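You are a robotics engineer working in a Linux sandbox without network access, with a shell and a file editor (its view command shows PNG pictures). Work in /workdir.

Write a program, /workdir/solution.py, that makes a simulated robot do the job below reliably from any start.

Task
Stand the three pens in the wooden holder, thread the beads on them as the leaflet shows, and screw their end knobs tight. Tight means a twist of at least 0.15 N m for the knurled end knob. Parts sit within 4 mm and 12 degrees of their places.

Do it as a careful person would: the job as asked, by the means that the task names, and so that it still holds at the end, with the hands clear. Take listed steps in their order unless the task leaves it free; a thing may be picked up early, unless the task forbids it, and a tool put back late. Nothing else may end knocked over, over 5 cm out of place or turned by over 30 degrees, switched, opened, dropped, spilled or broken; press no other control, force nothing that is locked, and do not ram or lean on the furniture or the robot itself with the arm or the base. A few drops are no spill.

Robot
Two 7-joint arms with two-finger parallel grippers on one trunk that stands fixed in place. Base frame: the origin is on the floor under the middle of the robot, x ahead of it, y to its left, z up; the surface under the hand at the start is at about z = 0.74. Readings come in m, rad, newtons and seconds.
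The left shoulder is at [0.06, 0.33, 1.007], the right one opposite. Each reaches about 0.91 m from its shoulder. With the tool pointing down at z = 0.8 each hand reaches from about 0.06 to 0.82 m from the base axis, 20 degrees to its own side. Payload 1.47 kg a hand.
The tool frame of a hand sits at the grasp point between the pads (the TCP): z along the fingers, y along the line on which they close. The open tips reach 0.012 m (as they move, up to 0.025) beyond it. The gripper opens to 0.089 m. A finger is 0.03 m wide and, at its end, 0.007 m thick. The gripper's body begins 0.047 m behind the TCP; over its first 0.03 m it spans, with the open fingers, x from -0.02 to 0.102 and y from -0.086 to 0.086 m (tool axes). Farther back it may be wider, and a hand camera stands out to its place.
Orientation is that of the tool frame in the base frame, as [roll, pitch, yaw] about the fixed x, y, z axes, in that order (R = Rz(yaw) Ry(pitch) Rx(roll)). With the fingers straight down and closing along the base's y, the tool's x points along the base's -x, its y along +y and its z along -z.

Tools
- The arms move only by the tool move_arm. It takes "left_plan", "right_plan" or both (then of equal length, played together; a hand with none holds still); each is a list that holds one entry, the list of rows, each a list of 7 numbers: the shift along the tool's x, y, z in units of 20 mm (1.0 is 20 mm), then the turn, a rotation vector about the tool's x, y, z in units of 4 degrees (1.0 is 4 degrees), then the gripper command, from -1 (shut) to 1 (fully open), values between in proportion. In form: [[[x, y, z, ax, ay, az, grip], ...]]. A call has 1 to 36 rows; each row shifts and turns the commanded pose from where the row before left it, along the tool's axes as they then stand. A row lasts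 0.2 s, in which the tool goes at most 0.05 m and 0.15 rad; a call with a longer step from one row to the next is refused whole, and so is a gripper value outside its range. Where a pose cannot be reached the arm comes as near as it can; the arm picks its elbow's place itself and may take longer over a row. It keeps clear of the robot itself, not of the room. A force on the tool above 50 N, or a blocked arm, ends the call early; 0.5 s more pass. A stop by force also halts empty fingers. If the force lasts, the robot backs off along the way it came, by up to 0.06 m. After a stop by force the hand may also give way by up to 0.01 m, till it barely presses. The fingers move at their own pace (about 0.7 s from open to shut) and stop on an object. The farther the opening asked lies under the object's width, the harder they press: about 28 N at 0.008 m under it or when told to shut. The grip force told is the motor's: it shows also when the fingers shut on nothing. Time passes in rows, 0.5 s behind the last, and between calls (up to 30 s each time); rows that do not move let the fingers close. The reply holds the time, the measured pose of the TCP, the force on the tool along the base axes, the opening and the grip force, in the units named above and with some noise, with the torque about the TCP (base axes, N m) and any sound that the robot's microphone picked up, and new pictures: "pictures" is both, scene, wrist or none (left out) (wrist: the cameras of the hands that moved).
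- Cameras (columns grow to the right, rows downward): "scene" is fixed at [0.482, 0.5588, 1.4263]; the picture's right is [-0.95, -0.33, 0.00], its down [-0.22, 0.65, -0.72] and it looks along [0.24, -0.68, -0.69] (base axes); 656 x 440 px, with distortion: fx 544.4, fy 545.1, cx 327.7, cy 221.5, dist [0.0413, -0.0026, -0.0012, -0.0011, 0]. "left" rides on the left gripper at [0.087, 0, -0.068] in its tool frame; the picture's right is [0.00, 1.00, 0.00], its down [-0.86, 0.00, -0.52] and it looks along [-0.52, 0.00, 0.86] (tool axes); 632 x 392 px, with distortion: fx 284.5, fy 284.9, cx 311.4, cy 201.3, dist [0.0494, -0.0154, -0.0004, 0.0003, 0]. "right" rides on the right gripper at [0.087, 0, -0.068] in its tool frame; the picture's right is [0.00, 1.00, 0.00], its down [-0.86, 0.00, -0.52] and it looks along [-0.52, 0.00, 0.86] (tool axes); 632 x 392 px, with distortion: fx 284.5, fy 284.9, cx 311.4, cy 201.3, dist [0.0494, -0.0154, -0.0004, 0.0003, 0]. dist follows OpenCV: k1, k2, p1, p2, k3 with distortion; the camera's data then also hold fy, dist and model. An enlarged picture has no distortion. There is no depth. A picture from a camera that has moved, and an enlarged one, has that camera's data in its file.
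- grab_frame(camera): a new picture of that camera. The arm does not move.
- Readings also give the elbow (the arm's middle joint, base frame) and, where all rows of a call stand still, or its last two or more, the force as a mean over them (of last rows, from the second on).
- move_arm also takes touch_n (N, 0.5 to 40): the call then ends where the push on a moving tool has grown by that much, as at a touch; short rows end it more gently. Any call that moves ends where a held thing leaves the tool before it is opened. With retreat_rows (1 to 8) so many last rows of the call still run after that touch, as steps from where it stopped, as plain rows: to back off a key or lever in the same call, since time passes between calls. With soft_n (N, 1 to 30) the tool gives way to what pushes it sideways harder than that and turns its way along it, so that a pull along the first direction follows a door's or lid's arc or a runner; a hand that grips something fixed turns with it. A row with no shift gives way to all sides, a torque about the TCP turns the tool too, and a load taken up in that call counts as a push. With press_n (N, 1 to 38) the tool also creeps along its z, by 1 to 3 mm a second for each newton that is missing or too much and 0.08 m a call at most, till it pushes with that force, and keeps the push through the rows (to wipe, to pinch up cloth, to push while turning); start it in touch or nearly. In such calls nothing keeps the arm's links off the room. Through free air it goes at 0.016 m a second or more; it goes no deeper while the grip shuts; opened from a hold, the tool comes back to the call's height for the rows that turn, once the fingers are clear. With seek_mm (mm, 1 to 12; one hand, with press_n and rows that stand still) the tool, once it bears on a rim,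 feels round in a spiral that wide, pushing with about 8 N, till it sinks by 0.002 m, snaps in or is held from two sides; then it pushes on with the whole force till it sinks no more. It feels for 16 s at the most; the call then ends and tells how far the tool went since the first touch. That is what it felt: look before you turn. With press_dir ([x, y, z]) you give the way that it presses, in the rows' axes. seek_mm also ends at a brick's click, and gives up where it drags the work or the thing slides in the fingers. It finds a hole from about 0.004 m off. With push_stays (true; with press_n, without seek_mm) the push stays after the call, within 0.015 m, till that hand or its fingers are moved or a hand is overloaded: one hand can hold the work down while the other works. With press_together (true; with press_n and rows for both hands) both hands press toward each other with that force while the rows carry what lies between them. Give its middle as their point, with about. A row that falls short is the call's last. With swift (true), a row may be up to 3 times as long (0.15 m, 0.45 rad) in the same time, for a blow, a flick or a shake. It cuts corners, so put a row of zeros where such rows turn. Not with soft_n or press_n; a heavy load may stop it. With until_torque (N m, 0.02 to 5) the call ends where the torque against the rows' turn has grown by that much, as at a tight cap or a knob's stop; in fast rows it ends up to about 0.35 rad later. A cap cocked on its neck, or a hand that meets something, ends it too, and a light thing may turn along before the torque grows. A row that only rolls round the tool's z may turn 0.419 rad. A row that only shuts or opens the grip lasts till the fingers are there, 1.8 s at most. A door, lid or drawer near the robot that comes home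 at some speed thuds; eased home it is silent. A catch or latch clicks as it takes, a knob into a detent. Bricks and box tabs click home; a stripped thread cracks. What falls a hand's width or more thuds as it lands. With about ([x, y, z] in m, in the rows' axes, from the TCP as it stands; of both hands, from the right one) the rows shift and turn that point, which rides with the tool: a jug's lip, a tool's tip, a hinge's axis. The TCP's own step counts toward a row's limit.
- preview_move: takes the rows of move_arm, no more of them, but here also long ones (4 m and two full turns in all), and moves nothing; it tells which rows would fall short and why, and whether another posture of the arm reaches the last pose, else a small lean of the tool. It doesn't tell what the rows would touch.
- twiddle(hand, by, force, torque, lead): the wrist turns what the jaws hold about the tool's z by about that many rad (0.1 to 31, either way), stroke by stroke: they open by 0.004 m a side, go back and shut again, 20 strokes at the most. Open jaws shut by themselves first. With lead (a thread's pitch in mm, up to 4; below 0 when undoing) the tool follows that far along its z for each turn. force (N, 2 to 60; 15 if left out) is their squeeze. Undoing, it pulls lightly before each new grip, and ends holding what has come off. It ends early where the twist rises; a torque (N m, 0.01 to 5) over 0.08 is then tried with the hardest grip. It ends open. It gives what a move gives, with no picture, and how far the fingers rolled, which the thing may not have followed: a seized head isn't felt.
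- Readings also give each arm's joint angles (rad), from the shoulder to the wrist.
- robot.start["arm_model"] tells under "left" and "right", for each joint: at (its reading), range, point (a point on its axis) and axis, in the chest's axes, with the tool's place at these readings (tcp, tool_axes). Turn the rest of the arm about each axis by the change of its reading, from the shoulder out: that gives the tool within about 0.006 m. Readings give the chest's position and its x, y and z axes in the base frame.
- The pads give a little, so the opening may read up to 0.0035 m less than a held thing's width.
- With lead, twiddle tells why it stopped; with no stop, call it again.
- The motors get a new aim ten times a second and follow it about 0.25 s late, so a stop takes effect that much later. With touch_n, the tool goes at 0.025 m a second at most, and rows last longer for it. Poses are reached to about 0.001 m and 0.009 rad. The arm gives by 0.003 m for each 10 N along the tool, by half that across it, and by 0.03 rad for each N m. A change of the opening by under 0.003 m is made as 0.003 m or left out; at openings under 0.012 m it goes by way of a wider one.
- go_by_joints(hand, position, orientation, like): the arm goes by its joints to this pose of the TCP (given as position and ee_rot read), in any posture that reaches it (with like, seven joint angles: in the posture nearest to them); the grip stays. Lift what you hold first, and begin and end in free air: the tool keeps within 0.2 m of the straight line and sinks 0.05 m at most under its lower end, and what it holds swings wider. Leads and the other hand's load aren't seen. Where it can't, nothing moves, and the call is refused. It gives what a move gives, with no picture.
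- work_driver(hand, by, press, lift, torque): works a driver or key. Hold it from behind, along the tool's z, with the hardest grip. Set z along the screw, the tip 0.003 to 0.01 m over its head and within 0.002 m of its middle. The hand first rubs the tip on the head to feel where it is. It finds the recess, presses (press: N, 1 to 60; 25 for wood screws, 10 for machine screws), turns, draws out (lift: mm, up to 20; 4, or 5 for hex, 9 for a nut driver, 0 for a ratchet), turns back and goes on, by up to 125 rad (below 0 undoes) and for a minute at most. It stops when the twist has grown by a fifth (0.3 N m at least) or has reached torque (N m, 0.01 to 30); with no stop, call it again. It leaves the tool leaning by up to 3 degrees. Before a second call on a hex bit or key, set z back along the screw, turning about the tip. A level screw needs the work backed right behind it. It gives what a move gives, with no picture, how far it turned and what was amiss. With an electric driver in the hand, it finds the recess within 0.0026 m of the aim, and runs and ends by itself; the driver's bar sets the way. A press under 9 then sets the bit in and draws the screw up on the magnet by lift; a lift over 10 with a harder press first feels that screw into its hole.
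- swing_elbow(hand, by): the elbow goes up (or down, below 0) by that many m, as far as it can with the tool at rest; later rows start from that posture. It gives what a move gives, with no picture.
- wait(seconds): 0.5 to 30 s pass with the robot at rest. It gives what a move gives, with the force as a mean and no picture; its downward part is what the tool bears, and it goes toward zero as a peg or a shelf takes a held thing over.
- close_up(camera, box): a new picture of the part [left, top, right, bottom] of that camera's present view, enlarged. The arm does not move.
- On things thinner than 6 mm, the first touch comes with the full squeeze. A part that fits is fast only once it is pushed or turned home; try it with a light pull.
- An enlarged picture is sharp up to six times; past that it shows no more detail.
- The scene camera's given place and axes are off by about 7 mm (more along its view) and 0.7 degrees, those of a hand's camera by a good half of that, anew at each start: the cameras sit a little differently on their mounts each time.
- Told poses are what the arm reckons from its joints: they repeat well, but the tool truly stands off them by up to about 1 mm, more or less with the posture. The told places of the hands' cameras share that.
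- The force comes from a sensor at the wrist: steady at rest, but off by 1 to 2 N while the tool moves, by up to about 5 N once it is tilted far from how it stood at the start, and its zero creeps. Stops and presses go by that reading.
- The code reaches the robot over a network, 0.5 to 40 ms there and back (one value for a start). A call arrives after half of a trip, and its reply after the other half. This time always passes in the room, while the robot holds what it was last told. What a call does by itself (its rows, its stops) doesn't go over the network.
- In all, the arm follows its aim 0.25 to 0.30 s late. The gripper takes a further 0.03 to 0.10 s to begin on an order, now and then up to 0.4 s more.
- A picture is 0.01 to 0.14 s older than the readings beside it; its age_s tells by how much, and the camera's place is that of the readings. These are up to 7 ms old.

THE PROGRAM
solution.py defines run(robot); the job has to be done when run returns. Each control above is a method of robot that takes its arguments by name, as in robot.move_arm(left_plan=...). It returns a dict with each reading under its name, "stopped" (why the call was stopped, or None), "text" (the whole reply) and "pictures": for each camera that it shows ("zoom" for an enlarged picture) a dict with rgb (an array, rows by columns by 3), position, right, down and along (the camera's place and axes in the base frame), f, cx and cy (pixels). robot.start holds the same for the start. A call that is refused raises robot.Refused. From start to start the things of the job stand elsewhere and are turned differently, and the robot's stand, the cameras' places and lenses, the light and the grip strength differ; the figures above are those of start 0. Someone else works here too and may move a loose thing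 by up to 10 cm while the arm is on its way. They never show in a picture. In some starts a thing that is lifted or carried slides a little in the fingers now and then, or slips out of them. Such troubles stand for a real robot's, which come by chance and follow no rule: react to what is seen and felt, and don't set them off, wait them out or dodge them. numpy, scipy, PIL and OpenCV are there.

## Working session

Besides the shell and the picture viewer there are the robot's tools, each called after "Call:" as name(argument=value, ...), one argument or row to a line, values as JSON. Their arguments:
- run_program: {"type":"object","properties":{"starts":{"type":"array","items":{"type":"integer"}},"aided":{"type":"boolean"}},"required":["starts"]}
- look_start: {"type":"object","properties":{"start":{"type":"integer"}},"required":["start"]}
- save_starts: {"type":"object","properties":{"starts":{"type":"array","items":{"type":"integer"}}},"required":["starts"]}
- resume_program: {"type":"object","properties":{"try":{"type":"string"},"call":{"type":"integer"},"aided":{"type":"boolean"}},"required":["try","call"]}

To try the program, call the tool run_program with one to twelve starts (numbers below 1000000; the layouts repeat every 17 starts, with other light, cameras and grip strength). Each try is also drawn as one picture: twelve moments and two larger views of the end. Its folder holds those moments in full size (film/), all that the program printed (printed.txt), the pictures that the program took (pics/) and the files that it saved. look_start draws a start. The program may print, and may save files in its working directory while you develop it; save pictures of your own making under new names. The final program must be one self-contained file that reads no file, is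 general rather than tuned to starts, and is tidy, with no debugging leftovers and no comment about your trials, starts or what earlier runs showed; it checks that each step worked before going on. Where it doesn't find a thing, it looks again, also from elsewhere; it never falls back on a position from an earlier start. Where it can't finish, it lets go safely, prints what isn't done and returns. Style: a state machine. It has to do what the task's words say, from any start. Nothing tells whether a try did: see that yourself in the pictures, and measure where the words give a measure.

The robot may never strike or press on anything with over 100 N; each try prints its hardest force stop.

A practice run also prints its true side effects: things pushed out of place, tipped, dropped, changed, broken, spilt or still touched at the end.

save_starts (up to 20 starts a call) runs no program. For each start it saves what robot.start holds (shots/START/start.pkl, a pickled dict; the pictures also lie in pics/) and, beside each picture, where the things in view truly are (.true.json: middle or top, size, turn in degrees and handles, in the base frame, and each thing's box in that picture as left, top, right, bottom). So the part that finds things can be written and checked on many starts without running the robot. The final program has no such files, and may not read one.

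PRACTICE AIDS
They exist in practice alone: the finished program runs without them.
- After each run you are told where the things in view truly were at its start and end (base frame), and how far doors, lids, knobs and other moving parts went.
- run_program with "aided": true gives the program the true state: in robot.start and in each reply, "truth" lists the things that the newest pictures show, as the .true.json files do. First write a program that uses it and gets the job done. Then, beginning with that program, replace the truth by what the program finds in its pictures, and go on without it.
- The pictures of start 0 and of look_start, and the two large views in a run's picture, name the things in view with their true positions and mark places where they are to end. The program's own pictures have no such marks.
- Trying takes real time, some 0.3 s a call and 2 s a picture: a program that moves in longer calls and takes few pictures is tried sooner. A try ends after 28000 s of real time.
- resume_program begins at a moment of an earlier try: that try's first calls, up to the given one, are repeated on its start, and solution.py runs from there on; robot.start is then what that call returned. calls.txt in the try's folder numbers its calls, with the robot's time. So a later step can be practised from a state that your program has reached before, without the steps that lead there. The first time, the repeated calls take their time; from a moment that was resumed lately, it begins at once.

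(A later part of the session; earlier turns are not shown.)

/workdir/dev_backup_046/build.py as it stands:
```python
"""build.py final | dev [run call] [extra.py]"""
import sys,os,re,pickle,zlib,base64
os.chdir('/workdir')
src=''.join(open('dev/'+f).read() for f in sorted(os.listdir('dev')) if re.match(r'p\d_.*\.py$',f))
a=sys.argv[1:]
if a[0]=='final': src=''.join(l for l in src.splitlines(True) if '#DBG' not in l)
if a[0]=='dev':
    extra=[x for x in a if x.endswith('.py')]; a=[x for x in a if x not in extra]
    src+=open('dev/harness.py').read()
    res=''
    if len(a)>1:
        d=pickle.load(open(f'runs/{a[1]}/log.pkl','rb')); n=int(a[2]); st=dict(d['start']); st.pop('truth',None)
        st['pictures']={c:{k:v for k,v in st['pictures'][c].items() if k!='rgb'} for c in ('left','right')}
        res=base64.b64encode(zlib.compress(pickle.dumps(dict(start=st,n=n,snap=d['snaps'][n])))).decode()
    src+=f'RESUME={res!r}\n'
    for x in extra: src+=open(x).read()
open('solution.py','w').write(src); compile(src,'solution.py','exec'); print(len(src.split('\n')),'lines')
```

```bash
cd /workdir && cat dev/p5_hand.py && cat dev/x7.py dev/t34.py && python dev/build.py final && cmp solution.py runs/046_start2006/solution.py && echo same
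```

```text
# ------------------------------------------------------------------ a hand

FULL_OPENING = 0.0889
FINGERTIP = 0.024       # how far the nearly shut fingers reach past the TCP
MAX_ROWS = 36
ARM_LENGTH = 0.649      # shoulder to wrist, stretched
WRIST_BACK = 0.247      # from the TCP back to the wrist, along the tool
WRIST_ASIDE = 0.076     # and across the tool
WRIST_RADIUS = 0.043
CAMERA_BLOCK = (0.0, 0.104, -1, 0.028, -0.1, -0.047)
BODY_BLOCK = (-0.055, 0.055, -1, 0.055, -0.26, -0.083)


class Trouble(Exception):
    """A step did not go as planned; the state machine looks again and starts it anew."""


class Hand:
    """One arm with its gripper and camera."""

    def __init__(self, robot, name):
        self.robot, self.name = robot, name
        self.side = 1 if name == 'left' else -1
        start = robot.start
        chest = Pose(start['chest position'], np.transpose(start['chest axes']))
        self.shoulder = chest(start['arm_model'][name]['point'][0])
        self.reading = start
        self.aim = self.pose
        self.opening = FULL_OPENING
        self.held = None                # pose of the held thing in the tool's axes
        self.unsure = False             # it has slid so that this pose is not known
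        self.fix = Pose([0, 0, 0])
        self.blank = View(start['pictures'][name])
        self.table = self.blank.table
        self.mount_samples = []
        self.view_of(start['pictures'][name])

    # readings

    def read(self, what):
        return self.reading[f'{self.name}_{what}']

    @property
    def pose(self):
        return Pose(self.read('position'), Rotation.from_euler('xyz', self.read('ee_rot')).as_matrix())

    @property
    def width(self):
        return self.read('grip_width')

    @property
    def holding(self):
        return self.opening == 0 and self.width > 2.5 * MM

    @property
    def level(self):
        """Whether the fingers point sideways rather than down."""
        return self.aim.axis[2] > -0.8

    def call(self, control, **arguments):
        try:
            self.reading = getattr(self.robot, control)(**arguments)
        except self.robot.Refused as refusal:
            raise Trouble(f'{control} was refused: {refusal}')
        return self.reading['stopped']

    # camera

    @property
    def mount(self):
        return CAMERA_MOUNT.nudged(np.median(self.mount_samples, 0))

    @property
    def camera(self):
        return self.pose * self.mount * self.fix

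    def view_of(self, picture):
        if len(self.mount_samples) < 25:
            seen = (self.pose * CAMERA_MOUNT).inverse() * View(picture).told
            self.mount_samples.append(np.r_[seen.p, rotvec(seen.R)])
        return View(picture, self.fix, self.mount, self.table, self.width)

    def look(self, point=None, span=None):
        """A picture; with `point`, enlarged so that it is about `span` high around that point."""
        if point is None:
            return self.view_of(self.robot.grab_frame(camera=self.name)['pictures'][self.name])
        local = self.camera.local(point)
        size = self.blank.size
        zoom = np.clip(size[1] * max(local[2], 0.02) / (self.blank.focal[1] * span), 1.05, 6)
        half = np.round(size / zoom / 2)
        middle = np.clip(np.round(self.blank.pixels(local)), half, size - half)
        box = [int(v) for v in np.r_[middle - half, middle + half]]
        return self.view_of(self.robot.close_up(camera=self.name, box=box)['pictures']['zoom'])

    def viewpoint(self, point, azimuth, distance, right=0.0, down=-0.3, pitch=0.0):
        """A tool pose in reach that shows `point` at that distance and that place in the picture."""
        for more in np.arange(0, 56, 5) * DEG:
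            axes = tool_axes(azimuth, pitch + more)
            pose = Pose(point - axes @ CAMERA_MOUNT(np.array([right, down, 1.0]) * distance), axes)
            if self.can_reach(pose):
                return pose
        return None

    # reach

    def stretch(self, pose):
        """The length of arm that this pose needs."""
        to_shoulder = pose.local(self.shoulder) + [0, 0, WRIST_BACK]
        return float(np.hypot(to_shoulder[2], norm(to_shoulder[:2]) - WRIST_ASIDE))

    def outward(self, point):
        return bearing(point - self.shoulder)

    def twist(self, pose):
        """How far the camera's side is turned from the way that the arm points."""
        return wrap(bearing(np.cross(pose.R[:, 1], -UP)) - self.outward(pose([0, 0, -WRIST_BACK / 2])))

    def azimuth(self, pose):
        """The camera's side, counted so that the last joint never passes its end."""
        return self.outward(pose([0, 0, -WRIST_BACK / 2])) + self.twist(pose)

    def can_reach(self, pose, spare=8 * MM):
        return 0.24 < self.stretch(pose) < ARM_LENGTH - spare and abs(self.twist(pose)) < 140 * DEG

    def raised(self, pose, z):
        """The pose at that height or above, drawn in as far as the arm's length asks."""
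        if pose.p[2] >= z:
            return pose
        pose = Pose(at_height(pose.p, z), pose.R)
        while self.stretch(pose) > ARM_LENGTH - 3 * MM:
            pose = pose.shifted(-2 * MM * heading(self.outward(pose([0, 0, -WRIST_BACK]))))
        return pose

    def clearance(self, pose, points, opening=None):
        """The least distance between the hand at that pose and the points (x, y, z, radius)."""
        half = (self.opening if opening is None else opening) / 2
        blocks = [(-FINGER_HALF_WIDTH, FINGER_HALF_WIDTH, half + inner, half + outer, low, high)
                  for inner, outer, low, high in FINGER_BLOCKS]
        blocks += [(-0.022, 0.022, -1, half + 0.045, -0.085, -0.047), CAMERA_BLOCK, BODY_BLOCK]
        if self.holding:
            blocks.append((-0.012, 0.012, -1, 0.012, 0.0, 0.03))
        local = pose.local(points[:, :3])[:, None]
        local[..., 1] = np.abs(local[..., 1])
        blocks = np.array(blocks)
        outside = np.maximum(np.maximum(blocks[:, ::2] - local, local - blocks[:, 1::2]), 0)
        return float((np.linalg.norm(outside, axis=-1) - points[:, 3:]).min())

    # motion

    def path(self, stops, step):
        """Poses from the present aim through the stops, one for each row."""
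        poses = [self.aim]
        for end in stops:
            start = poses[-1]
            a0, a1 = self.azimuth(start), self.azimuth(end)
            lean0, lean1 = turn(-UP * a0) @ start.R, turn(-UP * a1) @ end.R
            lean = rotvec(lean0.T @ lean1)
            count = max(1, int(np.ceil(max(norm(end.p - start.p) / step, np.hypot(a1 - a0, norm(lean)) / 0.12))))
            poses += [Pose(start.p + t * (end.p - start.p), turn(UP * (a0 + t * (a1 - a0))) @ lean0 @ turn(t * lean))
                      for t in np.arange(1, count + 1) / count]
        return poses

    def send(self, steps, **options):
        grip = float(np.clip(2 * self.opening / FULL_OPENING - 1, -1, 1))
        rows = [[float(v) for v in np.r_[step.p / 0.02, rotvec(step.R) / (4 * DEG), grip]] for step in steps]
        return self.call('move_arm', **{f'{self.name}_plan': [rows]}, **options)

    def move(self, *stops, step=0.03, settle=1, **options):
        """Go through the poses; gives the reason if the move was stopped on the way."""
        poses = self.path(stops, step)
        poses += poses[-1:] * settle
        for first in range(0, len(poses) - 1, MAX_ROWS):
            batch = poses[first:first + MAX_ROWS + 1]
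            stopped = self.send([a.inverse() * b for a, b in zip(batch, batch[1:])], **options)
            error = batch[-1].inverse() * self.pose
            astray = 'press_n' not in options and (norm(error.p) > 6 * MM or norm(rotvec(error.R)) > 3 * DEG)
            if stopped or astray:
                self.aim = self.pose
                return stopped or 'the pose is out of reach'
            self.aim = batch[-1]
        if 'press_n' in options:
            self.aim = self.pose
        elif 'touch_n' not in options:
            self.aim = self.aim.nudged(0.3 * np.r_[error.p, rotvec(error.R)])
        return None

    def go(self, *stops, **options):
        """A move that has to arrive."""
        stopped = self.move(*stops, **options)
        if stopped:
            raise Trouble(f'{self.name} arm: {stopped}')

    def roll(self, angle, push=0.0, **options):
        """Push on a little and turn clockwise about the tool's axis; gives the turn and why it ended early."""
        if abs(angle) < DEG:
            return 0.0, None
        before = self.azimuth(self.aim)
        count = int(np.ceil(abs(angle) / 0.41))
        stopped = self.send([Pose(UP * push)] + [upright([0, 0, 0], angle / count)] * count, **options)
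        self.aim = self.pose if stopped else self.aim * upright(UP * push, angle)
        return before - self.azimuth(self.aim), stopped

    def lift_elbow(self, limit=0.39):
        """Swing the elbow back up once it has strayed out to the side or in to the trunk."""
        if not 0.12 < self.read('elbow')[1] * self.side < limit:
            was = self.read('elbow')  #DBG
            self.call('swing_elbow', hand=self.name, by=0.15)
            print('   elbow', self.name, was, self.read('elbow'), (self.pose.p - self.aim.p) / MM)  #DBG
            self.aim = self.pose

    def unwind(self):
        """With the upper arm upright, turn its two joints back, so that the elbow can later lean forward."""
        self.lift_elbow(0.375)
        joints = list(self.read('joint angles'))
        if abs(joints[0]) > 0.9:
            joints[:3] = 0.0, joints[1] * np.cos(joints[0]), wrap(joints[0] + joints[2])
            self.swing_to(self.pose, joints)

    def swing_to(self, pose, joints):
        """Go to the pose by the joints, in the posture nearest to these; tells whether there was a way."""
        was = self.read('joint angles')  #DBG
        try:
            self.call('go_by_joints', hand=self.name, position=pose.p.tolist(), like=[float(angle) for angle in joints],
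                      orientation=Rotation.from_matrix(pose.R).as_euler('xyz').tolist())
        except Trouble:
            print('   swing refused', self.name, was)  #DBG
            return False
        print('   swing', self.name, np.round(was, 1), np.round(self.read('joint angles'), 1), self.read('elbow'), (self.pose.p - pose.p) / MM)  #DBG
        self.aim = self.pose
        return norm(self.aim.p - pose.p) < 0.01

    def grip(self, opening):
        self.opening = opening
        self.send([Pose([0, 0, 0])])

    def back_off(self, distance):
        self.go(self.aim * Pose([0, 0, -distance]), step=0.012)

    def rise(self, z):
        self.go(self.raised(self.aim, z), step=0.012)

DEV_TROUBLES=4; DEV_CLOCK=6000
_np=Job.next_part
def _next(self):
    if all(p.done for p in self.parts[:3]): _print('pens done'); return None
    return _np(self)
Job.next_part=_next
exec(open('dev/lib.py').read())
import glob,re
for f in sorted(glob.glob('runs/0[34]*/log.pkl')):
    r=f.split('/')[1]
    if r[:3] in ('030','039','040','041','042','043','044','045'): continue
    d=load(r); L=[l for l in open(f[:-7]+'dbg.txt') if l.startswith('   seated')]
    E=[e for e in d['log'] if e['tag'].split('/')[-1]=='stand_pen' and e['truth']]
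    for e,l in zip(E,L):
        t=[x for x in e['truth'] if x['name']==e['part'].replace(' pen',' bead pen')]; h=[x for x in e['truth'] if 'holder' in x['name']]
        if not t or not h: continue
        t,h=t[0],h[0]; H=upright(at_height(np.array(h['centre']),HOLDER_TOP),h['yaw']*DEG)
        off=min((np.array(t['centre'])-H(HOLES[k]) for k in HOLES),key=lambda v:norm(v[:2]))
        m=re.search(r'(stopped|None).*?(\d+) (-?\d+) \[([^\]]*)\]',l)
        print(r,e['part'][:4],'az',m[3],'spin',(t['yaw']-h['yaw']+30)%60-30,'tilt',t.get('tilt'),'off',np.round(off[:2]/MM),'w',e['width'],'z',round(float(m[4].split()[2])))
2052 lines
same
```

```bash
cd /workdir && python dev/t34.py 2>&1 | tail -60; cat dev/harness.py; cat dev/build.py; cat dev/ed.py
```

```text
031_start25 pink az -104 spin 0.0 tilt 0 off [-1.  0.] w 0.0136 z 1
031_start25 teal az -103 spin -30.0 tilt 1 off [0. 1.] w 0.012 z 22
031_start25 teal az -103 spin 2.0 tilt 18 off [ 2. 16.] w 0.0136 z 35
031_start25 teal az -83 spin 21.0 tilt 1 off [1. 0.] w 0.0136 z 23
031_start25 purp az -104 spin 0.0 tilt 0 off [-1.  1.] w 0.0136 z 1
031_start27 purp az -104 spin 6.0 tilt 1 off [-0.  0.] w 0.0136 z 22
031_start27 teal az -104 spin 0.0 tilt 0 off [0. 0.] w 0.0136 z 1
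031_start27 pink az -104 spin 0.0 tilt 0 off [ 0. -0.] w 0.0136 z 1
031_start32 purp az -104 spin 0.0 tilt 1 off [ 1. -1.] w 0.0137 z 23
031_start32 teal az -104 spin 0.0 tilt 0 off [0. 0.] w 0.0137 z 0
031_start32 pink az -104 spin 0.0 tilt 1 off [ 0. -0.] w 0.0137 z 2
031_start33 pink az -104 spin 0.0 tilt 1 off [-1. -2.] w 0.0137 z 23
031_start33 teal az -103 spin -1.0 tilt 0 off [-1. -1.] w 0.0137 z 22
031_start33 purp az -103 spin -7.0 tilt 1 off [ 0. -2.] w 0.0137 z 22
031_start40 purp az -104 spin 0.0 tilt 0 off [-1. -2.] w 0.0137 z 22
031_start40 teal az -103 spin 0.0 tilt 0 off [-1. -2.] w 0.0137 z 2
031_start40 pink az -103 spin -1.0 tilt 1 off [0. 1.] w 0.0137 z 0
031_start46 purp az -96 spin 8.0 tilt 0 off [-1.  0.] w 0.0137 z 20
031_start46 teal az -84 spin 20.0 tilt 2 off [-1.  3.] w 0.0137 z 19
031_start46 pink az -74 spin -30.0 tilt 2 off [-1.  4.] w 0.0137 z 21
032_start21 pink az -104 spin 0.0 tilt 0 off [-1. -2.] w 0.0137 z 23
032_start21 teal az -104 spin 0.0 tilt 0 off [ 0. -1.] w 0.0137 z 2
032_start21 purp az -104 spin 0.0 tilt 0 off [-1. -0.] w 0.0137 z 23
033_start20 purp az -104 spin -1.0 tilt 0 off [-1. -2.] w 0.0137 z 23
033_start20 teal az -103 spin 0.0 tilt 0 off [-2. -1.] w 0.0137 z 2
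033_start20 pink az -103 spin 0.0 tilt 0 off [-2. -1.] w 0.0137 z 23
033_start33 pink az -104 spin -16.0 tilt 0 off [-0. -1.] w 0.0132 z 22
033_start33 teal az -103 spin -22.0 tilt 1 off [0. 1.] w 0.0127 z 21
033_start33 purp az -103 spin -1.0 tilt 0 off [-1. -1.] w 0.0137 z 22
033_start46 purp az -96 spin 8.0 tilt 1 off [-0. -1.] w 0.0137 z 19
033_start46 teal az -85 spin 18.0 tilt 1 off [0. 2.] w 0.0137 z 19
033_start46 pink az -73 spin 28.0 tilt 2 off [-1.  3.] w 0.0137 z 19
034_start21 pink az -104 spin 0.0 tilt 1 off [-0. -2.] w 0.0137 z 22
034_start21 teal az -103 spin 0.0 tilt 0 off [ 0. -1.] w 0.0137 z 23
034_start21 purp az -103 spin -1.0 tilt 1 off [-2. -1.] w 0.0137 z 0
035_start28 teal az -84 spin 19.0 tilt 3 off [-1.  7.] w 0.0136 z 31
035_start28 teal az -84 spin 20.0 tilt 2 off [-1.  5.] w 0.0136 z 20
035_start28 pink az -104 spin 8.0 tilt 1 off [-1.  1.] w 0.0136 z 19
036_start28 purp az -96 spin 10.0 tilt 0 off [-1. -2.] w 0.0136 z 23
036_start28 pink az -104 spin 0.0 tilt 1 off [-1. -0.] w 0.0136 z 2
038_start12 purp az -96 spin 8.0 tilt 0 off [ 1. -1.] w 0.0134 z 21
038_start12 teal az -84 spin 12.0 tilt 1 off [-1. -1.] w 0.0134 z 21
038_start12 pink az -72 spin -28.0 tilt 0 off [-1. -0.] w 0.0134 z 22
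047_start2018 purp az -96 spin 8.0 tilt 1 off [-0. -1.] w 0.0136 z 22
047_start2018 teal az -84 spin 20.0 tilt 1 off [1. 0.] w 0.0136 z 20
047_start2018 pink az -72 spin -28.0 tilt 1 off [-1.  2.] w 0.0136 z 19


# ---- dev recorder
import pickle as _pk, sys as _sys, traceback as _tb
np.set_printoptions(precision=3, suppress=True, linewidth=200)
_out=[]; _print=print
def print(*a):
    t=' '.join(str(x) for x in a); _out.append(t); open('dbg.txt','a').write(t+'\n')
    if t.startswith(('Trouble','Not done','All three','The knob')) or 'Error' in t: _print(t[-600:], '[%s]'%[o for o in _out if o.startswith('==')][-1][3:])
class Rec:
    def __init__(s,robot): s._r=robot; s.start=robot.start; s.Refused=robot.Refused; s.log=[]; s.n=0; s.job=None; s.margin={}; s.snaps={}; s.joints=[]
    def __getattr__(s,name):
        f=getattr(s._r,name)
        def g(**k):
            r=f(**k); s.n+=1
            if s.job:
                fr=_sys._getframe(1); st=[]
                while fr:
                    if isinstance(fr.f_locals.get('self'),Job) and fr.f_code.co_name not in('run','<genexpr>','<listcomp>'): st.append(fr.f_code.co_name)
                    fr=fr.f_back
                tag='/'.join(st[::-1])
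                for c,p in (r.get('pictures') or {}).items():
                    h=getattr(s.job,k.get('camera',c),s.job.hand); p=dict(p); p['rgb']=cv2.imencode('.jpg',p['rgb'],[1,97,cv2.IMWRITE_JPEG_SAMPLING_FACTOR,cv2.IMWRITE_JPEG_SAMPLING_FACTOR_444])[1]
                    P=lambda q: q and (q.p,q.R); part=s.job.part
                    s.log.append(dict(tag=tag,n=s.n,cam=h.name,pic=p,truth=r.get('truth'),fix=P(h.fix),mount=P(h.mount),table=h.table,width=h.width,held=P(h.held),holder=P(s.job.holder),part=part and part.name,pose=part and P(part.pose),hole=part and part.hole))
                for hn in ('left','right'):
                    if hn+'_joint angles' in r:
                        q=np.array(r[hn+'_joint angles']); rg=np.array(s.job.robot_start['arm_model'][hn]['range']); m=np.minimum(q-rg[:,0],rg[:,1]-q)
                        ey=abs(r[hn+'_elbow'][1]); s.joints.append((s.n,tag,name,hn,q,r[hn+'_elbow'],r[hn+'_position'],r['clock']))
                        if ey>s.margin.get(hn+' elbow',(0,))[0]: s.margin[hn+' elbow']=(round(ey,3),s.n,tag)
                        if m.min()<s.margin.get(hn,(9,))[0]: s.margin[hn]=(round(float(m.min()),2),'q%d'%(m.argmin()+1),s.n,tag)
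            if r.get('stopped'):
                if 'as was asked' not in r['stopped'] and 'amount asked' not in r['stopped']: print('   [call %d %s stopped: %s]'%(s.n,name,r['stopped']))
            elif 'out of reach' in r['text']: print('   [call %d %s]'%(s.n,[l for l in r['text'].split('\n') if 'out of reach' in l]))
            for l in r['text'].split('\n'):
                if 'sound' in l.lower() and 'no sound' not in l.lower() and name!='close_up' and name!='grab_frame': print('   [call %d %s]'%(s.n,l[:150]))
            return r
        return g
def _snap(job,state):
    hs=[{k:v for k,v in h.__dict__.items() if k not in('robot','blank','reading')} for h in job.hands]
    def enc(o):
        if isinstance(o,Pose): return ('Pose',o.p,o.R)
        if isinstance(o,View): return None
        if isinstance(o,Turned): return ('Shape',[ROUND,FLOWER,KNOB].index(o))
        if isinstance(o,Hand): return ('Hand',o.name)
        if isinstance(o,Part): return ('Part',o.name)
        if isinstance(o,dict): return {k:enc(v) for k,v in o.items()}
        if isinstance(o,list): return [enc(v) for v in o]
        return o
    return dict(state=state.__name__,hands=enc(hs),parts=[enc(p.__dict__) for p in job.parts],job=enc({k:v for k,v in job.__dict__.items() if k not in('left','right','hands','parts','robot_start') and not callable(v) or isinstance(v,Pose)}))
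def _restore(job,sn):
    def dec(o):
        if isinstance(o,tuple) and o and isinstance(o[0],str):
            if o[0]=='Pose': return Pose(o[1],o[2])
            if o[0]=='Shape': return [ROUND,FLOWER,KNOB][o[1]]
            if o[0]=='Hand': return getattr(job,o[1])
            if o[0]=='Part': return [p for p in job.parts if p.name==o[1]][0]
        if isinstance(o,dict): return {k:dec(v) for k,v in o.items()}
        if isinstance(o,list): return [dec(v) for v in o]
        return o
    for h,d in zip(job.hands,sn['hands']): h.__dict__.update(dec(d))
    by={p.name:p for p in job.parts}; job.parts=[by[d['name']] for d in sn['parts']]
    for p,d in zip(job.parts,sn['parts']): p.__dict__.update(dec(d))
    job.__dict__.update(dec(sn['job'])); return getattr(job,sn['state'])
def run(robot):
    rec=Rec(robot); state=None; now=robot.start
    if RESUME:
        old=_pk.loads(__import__('zlib').decompress(__import__('base64').b64decode(RESUME))); rec.start=old['start']; rec.n=old['n']
        for c in ('left','right'): rec.start['pictures'][c]['rgb']=np.zeros((392,632,3),np.uint8)
    job=Job(rec); job.robot_start=rec.start; rec.job=job
    if RESUME:
        state=_restore(job,old['snap'])
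        r=rec.wait(seconds=0.5)
        for h in job.hands: h.reading=r
    def wrapped(name):
        f=getattr(job,name)
        def g():
            if sum(o.startswith('Trouble') for o in _out)>DEV_TROUBLES or max(h.reading['clock'] for h in job.hands)>DEV_CLOCK: _print('dev stop at',name,job.part and job.part.name); return None
            rec.snaps[rec.n]=_snap(job,f); print('== %d %s %s t=%.0f'%(rec.n,name,job.part.name if job.part else '',max(h.reading['clock'] for h in job.hands))); return f()
        g.__name__=name; return g
    for name in STATES: 
        if hasattr(job,name): setattr(job,name,wrapped(name))
    if state: job.survey=getattr(job,state.__name__)
    try: job.run()
    except Exception: print(_tb.format_exc()[-900:])
    print('margins',rec.margin,'t',max(h.reading['clock'] for h in job.hands))
    _pk.dump(dict(start=rec.start,log=rec.log,snaps=rec.snaps,joints=rec.joints),open('log.pkl','wb'))
STATES='survey find_holder fetch_holder calibrate find_part pick_pen stand_pen pick_turned thread_bead lay_down start_knob hold_pen run_down tighten_knob recover give_up finish'.split()
def rounded(d): return {str(k):round(v,2) for k,v in sorted(d.items())}
DEV_TROUBLES=7; DEV_CLOCK=1500
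def knob_truth(job):
    if not job.robot_start.get('truth') and not RESUME: return ''
    t=job.left.robot._r.grab_frame(camera='left').get('truth') or []; job.left.robot.n+=1; ax=job.on_axis(job.part,0)
    return [(int(x['yaw']),x['centre'][2]) for x in t if norm(np.array(x['centre'][:2])-ax[:2])<0.012 and x['name'][:4]=='knur']
"""build.py final | dev [run call] [extra.py]"""
import sys,os,re,pickle,zlib,base64
os.chdir('/workdir')
src=''.join(open('dev/'+f).read() for f in sorted(os.listdir('dev')) if re.match(r'p\d_.*\.py$',f))
a=sys.argv[1:]
if a[0]=='final': src=''.join(l for l in src.splitlines(True) if '#DBG' not in l)
if a[0]=='dev':
    extra=[x for x in a if x.endswith('.py')]; a=[x for x in a if x not in extra]
    src+=open('dev/harness.py').read()
    res=''
    if len(a)>1:
        d=pickle.load(open(f'runs/{a[1]}/log.pkl','rb')); n=int(a[2]); st=dict(d['start']); st.pop('truth',None)
        st['pictures']={c:{k:v for k,v in st['pictures'][c].items() if k!='rgb'} for c in ('left','right')}
        res=base64.b64encode(zlib.compress(pickle.dumps(dict(start=st,n=n,snap=d['snaps'][n])))).decode()
    src+=f'RESUME={res!r}\n'
    for x in extra: src+=open(x).read()
open('solution.py','w').write(src); compile(src,'solution.py','exec'); print(len(src.split('\n')),'lines')
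def sub(f,a,b,n=1):
    f='/workdir/dev/'+[x for x in __import__('os').listdir('/workdir/dev') if x.startswith(f)][0]
    s=open(f).read(); assert s.count(a)>=1,(f,a); assert n==0 or s.count(a)==n,(f,a,s.count(a)); open(f,'w').write(s.replace(a,b))
```

```bash
cd /workdir && cat dev/p1_geom.py | head -110; sed -n 1,145p dev/p3_holder.py
```

```text
"""Beaded pens: stand three pens in the holder, thread the beads, screw the knobs tight.

All lengths are in metres and all angles in radians, in the robot's base frame.
"""
import itertools

import cv2
import numpy as np
from scipy.optimize import least_squares
from scipy.spatial.transform import Rotation

MM = 0.001
DEG = np.pi / 180
UP = np.array([0.0, 0.0, 1.0])


# ------------------------------------------------------------------ geometry

def unit(v):
    v = np.asarray(v, float)
    return v / np.maximum(np.linalg.norm(v, axis=-1, keepdims=True), 1e-12)


def norm(v):
    return float(np.linalg.norm(v))


def wrap(angle, period=2 * np.pi):
    return (angle + period / 2) % period - period / 2


def heading(yaw):
    return np.array([np.cos(yaw), np.sin(yaw), 0.0])


def bearing(v):
    return float(np.arctan2(v[1], v[0]))


def at_height(point, z):
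    return np.array([point[0], point[1], z])


def angle_between(a, b):
    return float(np.arccos(np.clip(unit(a) @ unit(b), -1, 1)))


def turn(rotvec):
    return cv2.Rodrigues(np.asarray(rotvec, float))[0]


def rotvec(matrix):
    return Rotation.from_matrix(matrix).as_rotvec()


def frame_along(axis, hint=(1.0, 0.0, 0.0)):
    """Axes whose z is `axis` and whose x is as near to `hint` as can be."""
    z = unit(axis)
    y = np.cross(z, hint)
    if norm(y) < 1e-3:
        y = np.cross(z, np.roll(hint, 1))
    y = unit(y)
    return np.column_stack([np.cross(y, z), y, z])


def tool_axes(azimuth, pitch=0.0):
    """Fingers down with the camera towards `azimuth`, then raised that way by `pitch`."""
    return frame_along(-UP, heading(azimuth)) @ turn([0, pitch, 0])


class Pose:
    """A place `p` and axes `R`; a part's z is its own axis."""

    def __init__(self, p, R=np.eye(3)):
        self.p = np.array(p, float)
        self.R = np.array(R, float)

    @property
    def axis(self):
        return self.R[:, 2]

    def __call__(self, local):
        return np.asarray(local, float) @ self.R.T + self.p

    def __mul__(self, other):
        return Pose(self(other.p), self.R @ other.R)

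    def inverse(self):
        return Pose(-self.R.T @ self.p, self.R.T)

    def local(self, points):
        return (np.asarray(points, float) - self.p) @ self.R

    def shifted(self, by):
        return Pose(self.p + by, self.R)

    def nudged(self, x):
        """Moved by x[:3] and turned by x[3:6], both in its own axes."""
        return Pose(self(x[:3]), self.R @ turn(x[3:6]))


def upright(point, yaw=0.0):
    return Pose(point, turn(UP * yaw))


def other_way_up(pose):
    return pose * Pose([0, 0, 0], turn([np.pi, 0, 0]))


# ------------------------------------------------------------------ the holder
# Its pose is the middle of its top, with x along the row of holes.

TABLE = 0.74
HOLDER_SIZE = np.array([170, 75, 42]) * MM
HOLDER_TOP = TABLE + HOLDER_SIZE[2]
HOLES = {k: np.array([k * 56 * MM, 0.0, -1.2 * MM]) for k in (-1, 0, 1)}
DESK = np.array([0.28, -0.56]), np.array([0.95, 0.55])      # the part of the room that is mapped

TINTS = {'table': (0.0, 0.0), 'wood': (0.19, 0.28), 'grey': (-0.1, -0.21), 'white': (-0.06, -0.15),
         'pink': (0.5, -0.14), 'teal': (-1.2, -0.62), 'purple': (0.34, -0.67), 'red': (1.1, 0.26),
         'orange': (0.52, 0.81), 'yellow': (0.12, 1.15), 'green': (-0.7, 0.17), 'blue': (-0.62, -0.82)}


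def likeness(tint, colour):
    """From 0 to 1: how much these tints look like that colour, in light or in shade."""
    wanted = np.array(TINTS[colour], np.float32)
    size = norm(wanted)
    stronger = tint[..., 1:] @ wanted / size - size
    aside = tint[..., 1:] @ wanted[::-1].dot([[1, 0], [0, -1]]).astype(np.float32) / size
    like = np.exp(-0.5 * (stronger / (0.03 + 0.3 * size)) ** 2 - 0.5 * (aside / (0.04 + 0.11 * size)) ** 2)
    return (like * (tint[..., 0] > (-0.7 if colour == 'white' else -1.7))).astype(np.float32)


def hole_outline(eye):
    corners = hexagon(12.4 * MM)
    return [line('hole', 0.85 * corners[i - 1] + 0.15 * corners[i], 0.15 * corners[i - 1] + 0.85 * corners[i], 4)
            for i in range(6)]


def holder_outline(eye):
    x, y, _ = HOLDER_SIZE / 2
    edges = []
    for sign in (1, -1):
        edges.append(line('side', [sign * (8 * MM - x), sign * y, 0], [sign * (x - 8 * MM), sign * y, 0], 30))
        edges.append(line('end', [sign * x, sign * (y - 8 * MM), 0], [sign * x, sign * (8 * MM - y), 0], 20))
    return edges


def holder_corners(holder, grow=0.0, z=0.0):
    x, y, _ = HOLDER_SIZE / 2 + grow
    return holder([[x, y, z], [-x, y, z], [-x, -y, z], [x, -y, z]])


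def holder_shift(a, b):
    return np.abs(holder_corners(a) - holder_corners(b)).max()


def wood_ends_at(view, holder):
    """Whether there is wood just inside each edge of the top that shows, and none just beyond it."""
    eye = holder.local(view.eye)
    for _, points, tangents in holder_outline(eye):
        out = np.cross(UP, tangents[0]) * np.sign(np.cross(UP, tangents[0]) @ points[0])
        beyond = [(6 * MM, False)] if (eye - points[0]) @ out < 0 else []
        for offset, wanted in [(-5 * MM, True)] + beyond:
            colours = view.colours(holder(points + offset * out))
            if len(colours) > 5 and ((likeness(view.tint(colours), 'wood') > 0.25).mean() > 0.3) != wanted:
                return False
    return True


def settle_holder(view, holder, reaches):
    """How well the edges of the holder's top are found near that pose, and the pose that fits them."""
    fit = Fit([view], holder_outline, holder, spread(5, 5, 0.3, 0.05, 4), behind_fingers, reaches=reaches)
    support = min(fit.support.get('side', 0), fit.support.get('end', 0)) * (fit.count > 33)
    return support, upright(at_height(fit.pose.p, HOLDER_TOP), bearing(fit.pose.R[:, 0]))


def fit_holder(view, holder, turns, slides=(0,)):
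    """The holder's pose from the edges of its top, or None if it is not about there."""
    best = 0.45, None
    for degrees, slide in itertools.product(turns, slides):
        pose, _ = search(view, holder_outline, holder * upright([slide, 0, 0], degrees * DEG),
                         spread(8, 8, 0.01, 0.01, 0.1), 15 * MM, behind_fingers)
        support, pose = settle_holder(view, pose, (10, 7, 4, 3, 2))
        if support > best[0] and wood_ends_at(view, pose):
            best = support, pose
    return best[1]


def follow_holder(view, holder):
    """The holder's pose if it is about where it was, else wherever the picture shows it, or None."""
    support, pose = max((settle_holder(view, holder, (first, 3, 2)) for first in (3, 6)), key=lambda pair: pair[0])
    if support > 0.55 and holder_shift(pose, holder) < 3.5 * MM:
        return pose
    return fit_holder(view, holder, (0, 8, -8, 16, -16)) or spot_holder(view)


def spot_holder(view):
    """The holder's pose from the patch of wood colour, or None."""
    plan = Plan(view, HOLDER_TOP, *DESK, step=2 * MM)
    wood = (likeness(plan.tint, 'wood') > 0.25) & plan.seen
    vote = np.where(wood, 1.0, -0.6 * plan.seen).astype(np.float32)
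    rough = plan.point(np.unravel_index(cv2.blur(vote, (35, 35)).argmax(), vote.shape)[::-1])
    shift = (view.eye - rough) * HOLDER_SIZE[2] / (view.eye[2] - TABLE)
    best = 0.0, None
    for yaw in np.arange(0, 180, 3) * DEG:
        top = holder_corners(upright([0, 0, 0], yaw))
        shape = polygon((141, 141), np.vstack([top, top + shift])[:, :2] / plan.step + 70)
        score = cv2.filter2D(vote, -1, shape, borderType=cv2.BORDER_CONSTANT) / shape.sum()
        if score.max() > best[0]:
            best = score.max(), upright(plan.point(np.unravel_index(score.argmax(), score.shape)[::-1]), yaw)
    return fit_holder(view, best[1], (0, 7, -7), (0, 0.022, -0.022)) if best[0] > 0.25 else None


def sight_holes(view, holder):
    """The pixel of each empty hole that this view shows."""
    found = {}
    for k, hole in HOLES.items():
        pose, _ = search(view, hole_outline, holder * Pose(hole), spread(9, 9, 0.01, 0.01, 0.01), 20 * MM,
                         behind_fingers)
        fit = Fit([view], hole_outline, pose, spread(20, 20, 20, 0.01, 5), behind_fingers, reaches=(5, 4, 3, 2))
        if fit.share > 0.7 and fit.count == 24:
            found[k] = view.project(fit.pose.p)
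    return found


def calibrate(views, holder):
    """How the camera sits on its mount, the holder's pose, and the miss that is left (m)."""
    sightings = [(view, HOLES[k], uv) for view in views for k, uv in sight_holes(view, holder).items()]
    if len(sightings) < 7:
        return None
    unsure = np.r_[spread(4, 4, 6, 0.5, 0.5), spread(20, 20, 0.7, 0.05, 10)]

    def unpack(x):
        return Pose([0, 0, 0]).nudged((x * unsure)[:6]), holder.nudged((x * unsure)[6:])

    def misses(x):
        fix, pose = unpack(x)
        return np.concatenate([(view.pixels((view.told * fix).local(pose(hole))) - uv) / view.scale(pose.p)
                               for view, hole, uv in sightings])

    best = least_squares(lambda x: np.r_[misses(x) / (0.25 * MM), 0.7 * x], np.zeros(12), loss='soft_l1').x
    return (*unpack(best), float(np.percentile(np.abs(misses(best)), 80)))


def lettering(view, holder, side):
    """How much print there is on the long face at that side (1 or -1) of the holder."""
    x, z = np.meshgrid(np.arange(-60, 60, 0.5) * MM, np.arange(-34, -8, 0.5) * MM)
    face = holder(np.stack([x, np.full_like(x, side * HOLDER_SIZE[1] / 2), z], -1))
    tone = view.tint(sample(view.blurred(1.1), view.project(face)))[..., 0]
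    ink = cv2.morphologyEx(cv2.GaussianBlur(tone, (0, 0), 1), cv2.MORPH_BLACKHAT, np.ones((1, 13), np.uint8))
    return float(np.percentile(ink, 95))
```

```bash
cd /workdir && cat dev/p4_parts.py; grep -n "class Plan" -A70 dev/p2_view.py
```

```text
# ------------------------------------------------------------------ beads and knobs
# Their pose is their middle, with z along the bore.

BEAD_COLOURS = ('white', 'pink', 'red', 'orange', 'yellow', 'green', 'blue')
PART_HEIGHT = 16 * MM
TRAY_FLOOR = TABLE + 4 * MM
PETAL_CENTRE = 0.517        # a petal is a circle around this share of the flower's radius


class Turned:
    """The outline of a bead or knob, from its profile (radius, z) and the rings on it, in mm."""

    def __init__(self, profile, rings, petals=0):
        profile = np.array(profile, float) * MM
        self.rings, self.petals = rings, petals
        self.radius = profile[:, 0].max()
        steps = np.linspace(0, len(profile) - 1, 25)
        radius, z = (np.interp(steps, np.arange(len(profile)), column)[:, None] for column in profile.T)
        a = np.arange(180) * 2 * DEG
        if petals:
            off = wrap(a, 2 * np.pi / petals)
            along, across = PETAL_CENTRE * np.cos(off), PETAL_CENTRE * np.sin(off)
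            radius = radius * (along + np.sqrt((1 - PETAL_CENTRE) ** 2 - across ** 2))
        self.surface = np.stack([radius * np.cos(a), radius * np.sin(a), z + 0 * a], -1).reshape(-1, 3)

    def half_width(self, pose):
        """Half the gap that the fingers need round it at that pose."""
        return self.radius if abs(pose.axis[2]) > 0.9 else np.linalg.norm(self.surface, axis=1).max()

    def best_way_up(self, pose):
        """The same pose, but with a bead's axis upward: its two ends are alike."""
        return other_way_up(pose) if self is not KNOB and pose.axis[2] < 0 else pose

    def __call__(self, eye):
        return self.silhouette(eye) + self.marks(eye)

    def marks(self, eye):
        return [ring(name, radius * MM, z * MM, 20) for name, radius, z, widest in self.rings
                if angle_between(eye - UP * z * MM, UP * z) < widest * DEG]

    def silhouette(self, eye, sectors=100):
        seen = self.surface @ frame_along(eye)
        flat = seen[:, :2] / (norm(eye) - seen[:, 2:])
        sector = (np.arctan2(flat[:, 1], flat[:, 0]) / (2 * np.pi) * sectors + sectors).astype(int) % sectors
        order = np.lexsort((np.linalg.norm(flat, axis=1), sector))
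        rim = self.surface[order[np.r_[np.diff(sector[order]) > 0, True]]]
        return [('rim', rim[::2], unit(np.roll(rim, -1, 0) - np.roll(rim, 1, 0))[::2])]

    def standing(self):
        return [turn(UP * yaw) for yaw in (np.arange(6) * 12 * DEG if self.petals else [0.0])]

    def toppled(self):
        """Every other way in which it may have come to rest."""
        tilts = {ROUND: (30, 50, 70, 90), FLOWER: (90,), KNOB: (90, 135, 180)}[self]
        return [frame_along(heading(yaw) * np.sin(tilt * DEG) + UP * np.cos(tilt * DEG), UP) @ spin
                for tilt in tilts for yaw in np.arange(16 if tilt < 180 else 1) * 22.5 * DEG
                for spin in self.standing()[::3]]


def both_ends(*rings):
    return [(name, radius, end * z, widest) for end in (1, -1) for name, radius, z, widest in rings]


BORE = both_ends(('mouth', 3.35, 8.0, 70), ('bore', 2.12, 6.85, 40))
ROUND = Turned([(9.5 * np.cos(a), 9.5 * np.sin(a)) for a in np.linspace(-1, 1, 25)],
               BORE + both_ends(('flat', 5.27, 8.0, 70)))
FLOWER = Turned([(7.75, -8), (11.13, -6), (11.6, -3), (11.94, 0), (11.6, 3), (11.13, 6), (7.75, 8)], BORE, petals=5)
KNOB = Turned([(6.3, -8), (6.9, -7.4), (6.9, 2.85), (6.7, 4.05), (2.96, 8)],
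              [('flat', 2.96, 8, 70), ('shoulder', 6.7, 4.05, 45)])


def within_reach(point):
    """Whether the point is on that part of the table where a hand has room to work."""
    return 0.3 < point[0] < 0.88 and abs(point[1]) < 0.475


def peaks(score, least, apart, count):
    """The (row, column) of the highest tops of a map."""
    tops = np.argwhere((score >= cv2.dilate(score, np.ones((apart, apart), np.uint8))) & (score > least))
    return sorted(tops, key=lambda top: -score[tuple(top)])[:count]


def lumps(plan, cell_map, least, count):
    """The places where the map is high on a patch of about a bead's size and low all round it."""
    r = np.hypot(*np.mgrid[-11:12, -11:12]) * plan.step
    disc, around = r < 8.5 * MM, (r > 16 * MM) & (r < 22 * MM)
    kernel = (disc / disc.sum() - 2 * around / around.sum()).astype(np.float32)
    score = cv2.filter2D(np.where(plan.seen, cell_map, 0.15).astype(np.float32), -1, kernel)
    spots = [plan.point(top[::-1]) for top in peaks(score * plan.seen, least, 11, 3 * count)]
    return [spot for spot in spots if within_reach(spot)][:count]


def likely_spots(view, colour):
    """Where a part of that colour may lie: patches of the colour, then small things not unlike it."""
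    plan = Plan(view, TRAY_FLOOR + 10 * MM, *DESK, step=2 * MM)
    unlike = np.linalg.norm(cv2.blur(plan.tint, (5, 5))[..., 1:] - TINTS[colour], axis=-1)
    things = [spot for spot in lumps(plan, plan.edges(), 0.2, 25) if plan.at(unlike, spot[None])[0] < 0.45]
    return (lumps(plan, likeness(plan.tint, colour), 0.15, 4) if colour in BEAD_COLOURS else []) + things[:6]


def outline_spots(view, shape):
    """Where in an enlarged picture the standing shape's outline matches."""
    z = TRAY_FLOOR + PART_HEIGHT / 2
    middle = view.on_level(view.size / 2, z)
    shrink = int(np.clip(round(view.scale(middle) * 0.4 * MM), 1, 3))
    total, shifts = Trace(view, shape, Pose(middle)).match_map(view.size[0] / 2, shrink)
    tops = peaks(total, 0.25, int(view.scale(middle) * 16 * MM / shrink), 3)
    return [view.on_level(view.size / 2 + shifts[top[::-1]], z) for top in tops]


def fit_upright(view, shape, start, reach):
    """A fit that keeps about the height and the axis of `start`."""
    found, _ = search(view, shape, start, spread(5, 5, 5, 0.01, 0.01), reach, behind_fingers)
    poses = Pose(view.on_level(view.project(found.p), start.p[2]), start.R), start
    return max((Fit([view], shape, pose, spread(3, 3, 3, 1, 10 if shape.petals else 0.01), behind_fingers)
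                for pose in poses), key=lambda fit: fit.score)


def fit_tilted(view, shape, start, reach):
    """A fit whose place is first taken from the silhouette, and its tilt from the rings inside it."""
    pose, _ = search(view, shape.silhouette, start, spread(2, 2, 3, 0.01, 0.01), reach, behind_fingers)
    if shape.marks(pose.local(view.eye)):
        pose, _ = search(view, shape.marks, pose, spread(0.01, 0.01, 0.01, 10, 0.01), 1.5 * MM, behind_fingers)
    return Fit([view], shape, pose, spread(1.5, 1.5, 3, 5, 5 if shape.petals else 0.01), behind_fingers)


def fit_resting(view, shape, point, orientations, reach):
    """The best fit of a shape that rests near that point in one of these orientations."""
    fits = [(fit_upright if axes[2, 2] > 0.99 else fit_tilted)(view, shape, Pose(point, axes), reach)
            for axes in orientations]
    return max(fits, key=lambda fit: fit.merit)


def fit_held(view, shape, was):
    """The best fit of a shape that was at that pose in the fingers and may have slid or tipped since."""
    tilts = [heading(way) * size * DEG for size, count in ((0, 1), (12, 8), (24, 12), (38, 12))
             for way in np.arange(count) * 2 * np.pi / count]
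    fits = [fit_tilted(view, shape, Pose(was.p, turn(view.tool.R @ tilt) @ was.R), 8 * MM) for tilt in tilts]
    return max(fits, key=lambda fit: fit.score + 2 * (fit is fits[0]))


def colour_at(view, point):
    """The name of the colour of the bead at that point."""
    facing = Pose(point, frame_along(view.eye - point))
    points = np.vstack([ring('', radius * MM, 0.0, 16)[1] for radius in (4, 5.5, 7)])
    tint = np.median(view.tint(sample(view.blurred(1.1), view.project(facing(points))[None])[0]), 0)
    likes = {colour: float(likeness(tint, colour)) for colour in BEAD_COLOURS}
    print('      tint', tint, max(likes, key=likes.get), round(max(likes.values()), 2))  #DBG
    return max(likes, key=likes.get) if max(likes.values()) > 0.001 else None


def identify(view, shape, point):
    """The pose of the part near that point if it has that shape, be it standing or toppled."""
    shapes = ROUND, FLOWER, KNOB
    fits = [(rival, fit_resting(view, rival, point, rival.standing(), 13 * MM)) for rival in shapes]
    if max(fit.match for _, fit in fits) < 0.7:
        fits += [(rival, fit_resting(view, rival, point, rival.toppled(), 13 * MM)) for rival in shapes]
    best, fit = max(fits, key=lambda pair: pair[1].merit)
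    print('   candidate', point, [(round(f.match, 2), round(f.score)) for _, f in fits], fit.pose.p, fit.pose.axis)  #DBG
    return fit.pose if best is shape and fit.match > 0.6 and fit.count > 25 else None


# ------------------------------------------------------------------ pens
# A pen's pose is its tip, with z towards the rod and two corners of the barrel along y.

PEN_COLOURS = ('pink', 'teal', 'purple')        # left to right, seen from the holder's lettered side
BARREL = 13 * MM, 82 * MM
COLLAR_TOP = 86 * MM
PEN_LENGTH = 140 * MM
PEN_SEATED = TABLE + 6 * MM         # height of the tip in the holder
ON_RIM = HOLDER_TOP - PEN_SEATED - BARREL[0]      # how much higher it is with the barrel on the hole's rim
PEN_ON_RAILS = TABLE + 18 * MM      # height of its axis
PEN_CORNERS = np.vstack([hexagon(12 * MM, z) for z in BARREL] + [[0, 0, 0], [0, 0, PEN_LENGTH]])


def pen_outline(eye):
    corners = hexagon(12 * MM)
    facing = [np.dot(eye - corners[i], corners[i] + corners[i - 1]) > 0 for i in range(6)]
    edges = flanks('rod', 1.5 * MM, COLLAR_TOP + 8 * MM, PEN_LENGTH - 2 * MM, eye, 7)
    for i in range(6):
        if facing[i] != facing[(i + 1) % 6]:
            edges.append(line('barrel', corners[i] + UP * (BARREL[0] + 2 * MM), corners[i] + UP * BARREL[1], 20))
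        if facing[i]:
            for z, shrink in ((BARREL[0] - MM, 0.85), (BARREL[1], 1.0)):
                edges.append(line('end', shrink * corners[i - 1] + UP * z, shrink * corners[i] + UP * z, 3))
    if eye[2] > COLLAR_TOP + 10 * MM:
        edges.append(ring('collar', 5.6 * MM, COLLAR_TOP, 12))
    for side in (1, -1):
        across = heading(bearing(eye) + side * np.pi / 2)
        edges.append(line('cone', across * 0.6 * MM, across * 4.4 * MM + UP * 10 * MM, 5))
    return edges


def pen_spots(view, colour):
    """Middle and direction of each barrel-sized patch of that colour."""
    plan = Plan(view, PEN_ON_RAILS, *DESK, step=2 * MM)
    like = np.sqrt(likeness(plan.tint, colour)) * plan.seen
    rows, columns = np.mgrid[-26:27, -26:27] * plan.step
    yaws, scores = np.arange(0, 180, 4) * DEG, []
    for yaw in yaws:
        along = np.abs(columns * np.cos(yaw) + rows * np.sin(yaw))
        across = np.abs(rows * np.cos(yaw) - columns * np.sin(yaw))
        inside = (along < 35 * MM) & (across < 6.5 * MM)
        around = (along < 48 * MM) & (across < 20 * MM) & ((along > 38 * MM) | (across > 10 * MM))
        scores.append(cv2.filter2D(like, -1, (inside / inside.sum() - 2 * around / around.sum()).astype(np.float32)))
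    return [(plan.point(top[::-1]), yaws[np.argmax(scores, 0)[tuple(top)]])
            for top in peaks(np.max(scores, 0), 0.25, 25, 3)]


def lying_pen(middle, yaw):
    return Pose(middle - heading(yaw) * np.mean(BARREL), frame_along(heading(yaw), UP))


def fit_lying_pen(view, pen):
    pose, _ = search(view, pen_outline, pen, spread(0.01, 6, 6, 0.01, 0.01), 8 * MM, behind_fingers)
    return Fit([view], pen_outline, pose, [6 * MM, 4 * MM, 4 * MM, 4 * DEG, 1.5 * DEG, 2 * DEG], behind_fingers,
               reaches=(10, 7, 4, 3, 2))


def fit_slanted_pen(views, pen):
    """The best fit, in pictures from two places, of a pen that may lie with one end up."""
    middle, fits = Pose([0, 0, np.mean(BARREL)]), []
    for slant in np.arange(-12, 13, 6) * DEG:
        pose = pen * middle * Pose([0, 0, 0], turn([0, slant, 0])) * middle.inverse()
        for view in views:
            pose, _ = search(view, pen_outline, pose, spread(6, 6, 6, 0.01, 0.01), 8 * MM, behind_fingers)
        fits.append(Fit(views, pen_outline, pose, spread(6, 4, 4, 4, 5), behind_fingers, reaches=(10, 10, 7, 4, 3, 2)))
    return max(fits, key=lambda fit: fit.share)


def end_for_end(pen):
    return lying_pen(pen([0, 0, np.mean(BARREL)]), bearing(-pen.axis))


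def rod_contrast(view, pen):
    """How clearly a thin line shows where this pose has the rod."""
    across, along = np.meshgrid(np.arange(-7, 7.1, 0.5) * MM, np.arange(COLLAR_TOP + 5 * MM, PEN_LENGTH, 2 * MM))
    points = pen(along[..., None] * UP) + across[..., None] * unit(np.cross(pen.axis, view.eye - pen.p))
    uv = view.project(points)
    seen = (view.inside(uv) & ~behind_fingers(view, points)).all(1)
    if seen.sum() < 5:
        return 0.0
    tone = sample(view.tones(0.8)[..., 0], uv[seen])
    return float(np.abs(np.median(2 * tone[:, 10:-10] - tone[:, 5:-15] - tone[:, 15:-5], 0)).max())


def pen_colour(view, pen):
    """Which pen's colour the barrel has."""
    points = pen(np.outer(np.linspace(0.02, 0.075, 12), UP))
    tint = np.median(view.tint(sample(view.blurred(1.1), view.project(points)[None])[0]), 0)
    return min(PEN_COLOURS, key=lambda colour: norm(tint[1:] - TINTS[colour]))


def fit_standing_pen(view, pen):
    def hidden(view, points):
        return behind_fingers(view, points) | (points[:, 2] < HOLDER_TOP + 2 * MM)

    pose, _ = search(view, pen_outline, pen, spread(3, 3, 3, 0.01, 0.01), 5 * MM, hidden)
    return Fit([view], pen_outline, pose, spread(1.5, 1.5, 4, 1, 4), hidden, prior=pen)


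def rod_outline(eye, length):
    """The top `length` of a rod, in axes at its top."""
    edges = [ring('top', 0.85 * MM, 0.0, 12), ring('edge', 1.5 * MM, -0.7 * MM, 10, bearing(eye) + np.pi / 2, np.pi)]
    return edges + flanks('rod', 1.5 * MM, -length, -1.5 * MM, eye, 10)
115:class Plan:
116-    """A picture redrawn as a map of the level plane at height z."""
117-
118-    def __init__(self, view, z, low, high, step=MM):
119-        self.view, self.z, self.step = view, z, step
120-        self.low = np.array(low[:2], float)
121-        x, y = np.meshgrid(np.arange(low[0], high[0], step), np.arange(low[1], high[1], step))
122-        self.points = np.stack([x, y, np.full_like(x, z)], -1)
123-        self.uv = view.project(self.points)
124-        self.seen = view.inside(self.uv) & (view.pose.local(self.points)[..., 2] > 0.02)
125-        self.seen[self.seen] = ~behind_fingers(view, self.points[self.seen])
126-        blur = max(0.7, 0.4 * step * view.scale(view.on_level(view.size / 2, z)))
127-        self.tint = view.tint(sample(view.blurred(blur), self.uv))
128-
129-    def point(self, column_row):
130-        return np.r_[self.low + np.asarray(column_row) * self.step, self.z]
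131-
132-    def cells(self, points):
133-        return (np.asarray(points)[..., :2] - self.low) / self.step
134-
135-    def covered(self, points):
136-        """The cells that a body with these corner points hides."""
137-        eye = self.view.eye
138-        rays = points - eye
139-        return polygon(self.seen.shape, self.cells(eye + rays * (self.z - eye[2]) / rays[:, 2:])) > 0
140-
141-    def edges(self):
142-        """The cells in which something other than a bare surface shows."""
143-        tint = cv2.GaussianBlur(self.tint, (0, 0), 0.8)
144-        slope = np.sqrt((cv2.Sobel(tint, cv2.CV_32F, 1, 0) ** 2 + cv2.Sobel(tint, cv2.CV_32F, 0, 1) ** 2).sum(-1)) / 8
145-        return (slope > 0.045) & self.seen
146-
147-    def things(self):
148-        """The cells with sharp edges or a strong colour; the soft borders of shadows do not count."""
149-        tint = cv2.GaussianBlur(self.tint, (0, 0), 0.8)
150-        sharp = np.linalg.norm(tint - cv2.GaussianBlur(tint, (0, 0), 1.2), axis=-1) > 0.025
151-        busy = (sharp | (np.linalg.norm(tint[..., 1:], axis=-1) > 0.55)) & self.seen
152-        return cv2.morphologyEx(busy.astype(np.uint8), cv2.MORPH_CLOSE, np.ones((5, 5), np.uint8)) > 0
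153-
154-    def at(self, cell_map, points):
155-        return sample(cell_map.astype(np.float32), self.cells(points)[None], cv2.BORDER_CONSTANT)[0]
156-
157-
158-def polygon(shape, cells):
159-    mask = np.zeros(shape, np.float32)
160-    cv2.fillConvexPoly(mask, cv2.convexHull(np.round(cells * 8).astype(np.int32)), 1.0, cv2.LINE_8, 3)
161-    return mask
162-
163-
164-# ------------------------------------------------------------------ outlines
165-# An outline is a list of edges in a part's own axes. An edge is (name, points, tangents).
166-
167-def line(name, a, b, count):
168-    a, b = np.array(a, float), np.array(b, float)
169-    share = (np.arange(count)[:, None] + 0.5) / count
170-    return name, a + share * (b - a), np.tile(unit(b - a), (count, 1))
171-
172-
173-def ring(name, radius, z, count, start=0.0, span=2 * np.pi):
174-    a = start + span * (np.arange(count) + 0.5) / count
175-    points = np.column_stack([radius * np.cos(a), radius * np.sin(a), np.full(count, z)])
176-    return name, points, np.column_stack([-np.sin(a), np.cos(a), np.zeros(count)])
177-
178-
179-def flanks(name, radius, z0, z1, eye, count):
180-    """The two sides of a cylinder as seen from `eye`."""
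181-    swing = np.arccos(min(radius / max(norm(eye[:2]), 1e-6), 1.0))
182-    sides = [radius * heading(bearing(eye) + sign * swing) for sign in (1, -1)]
183-    return [line(name, sides[0] + UP * z0, sides[0] + UP * z1, count),
184-            line(name, sides[1] + UP * z1, sides[1] + UP * z0, count)]
185-
```

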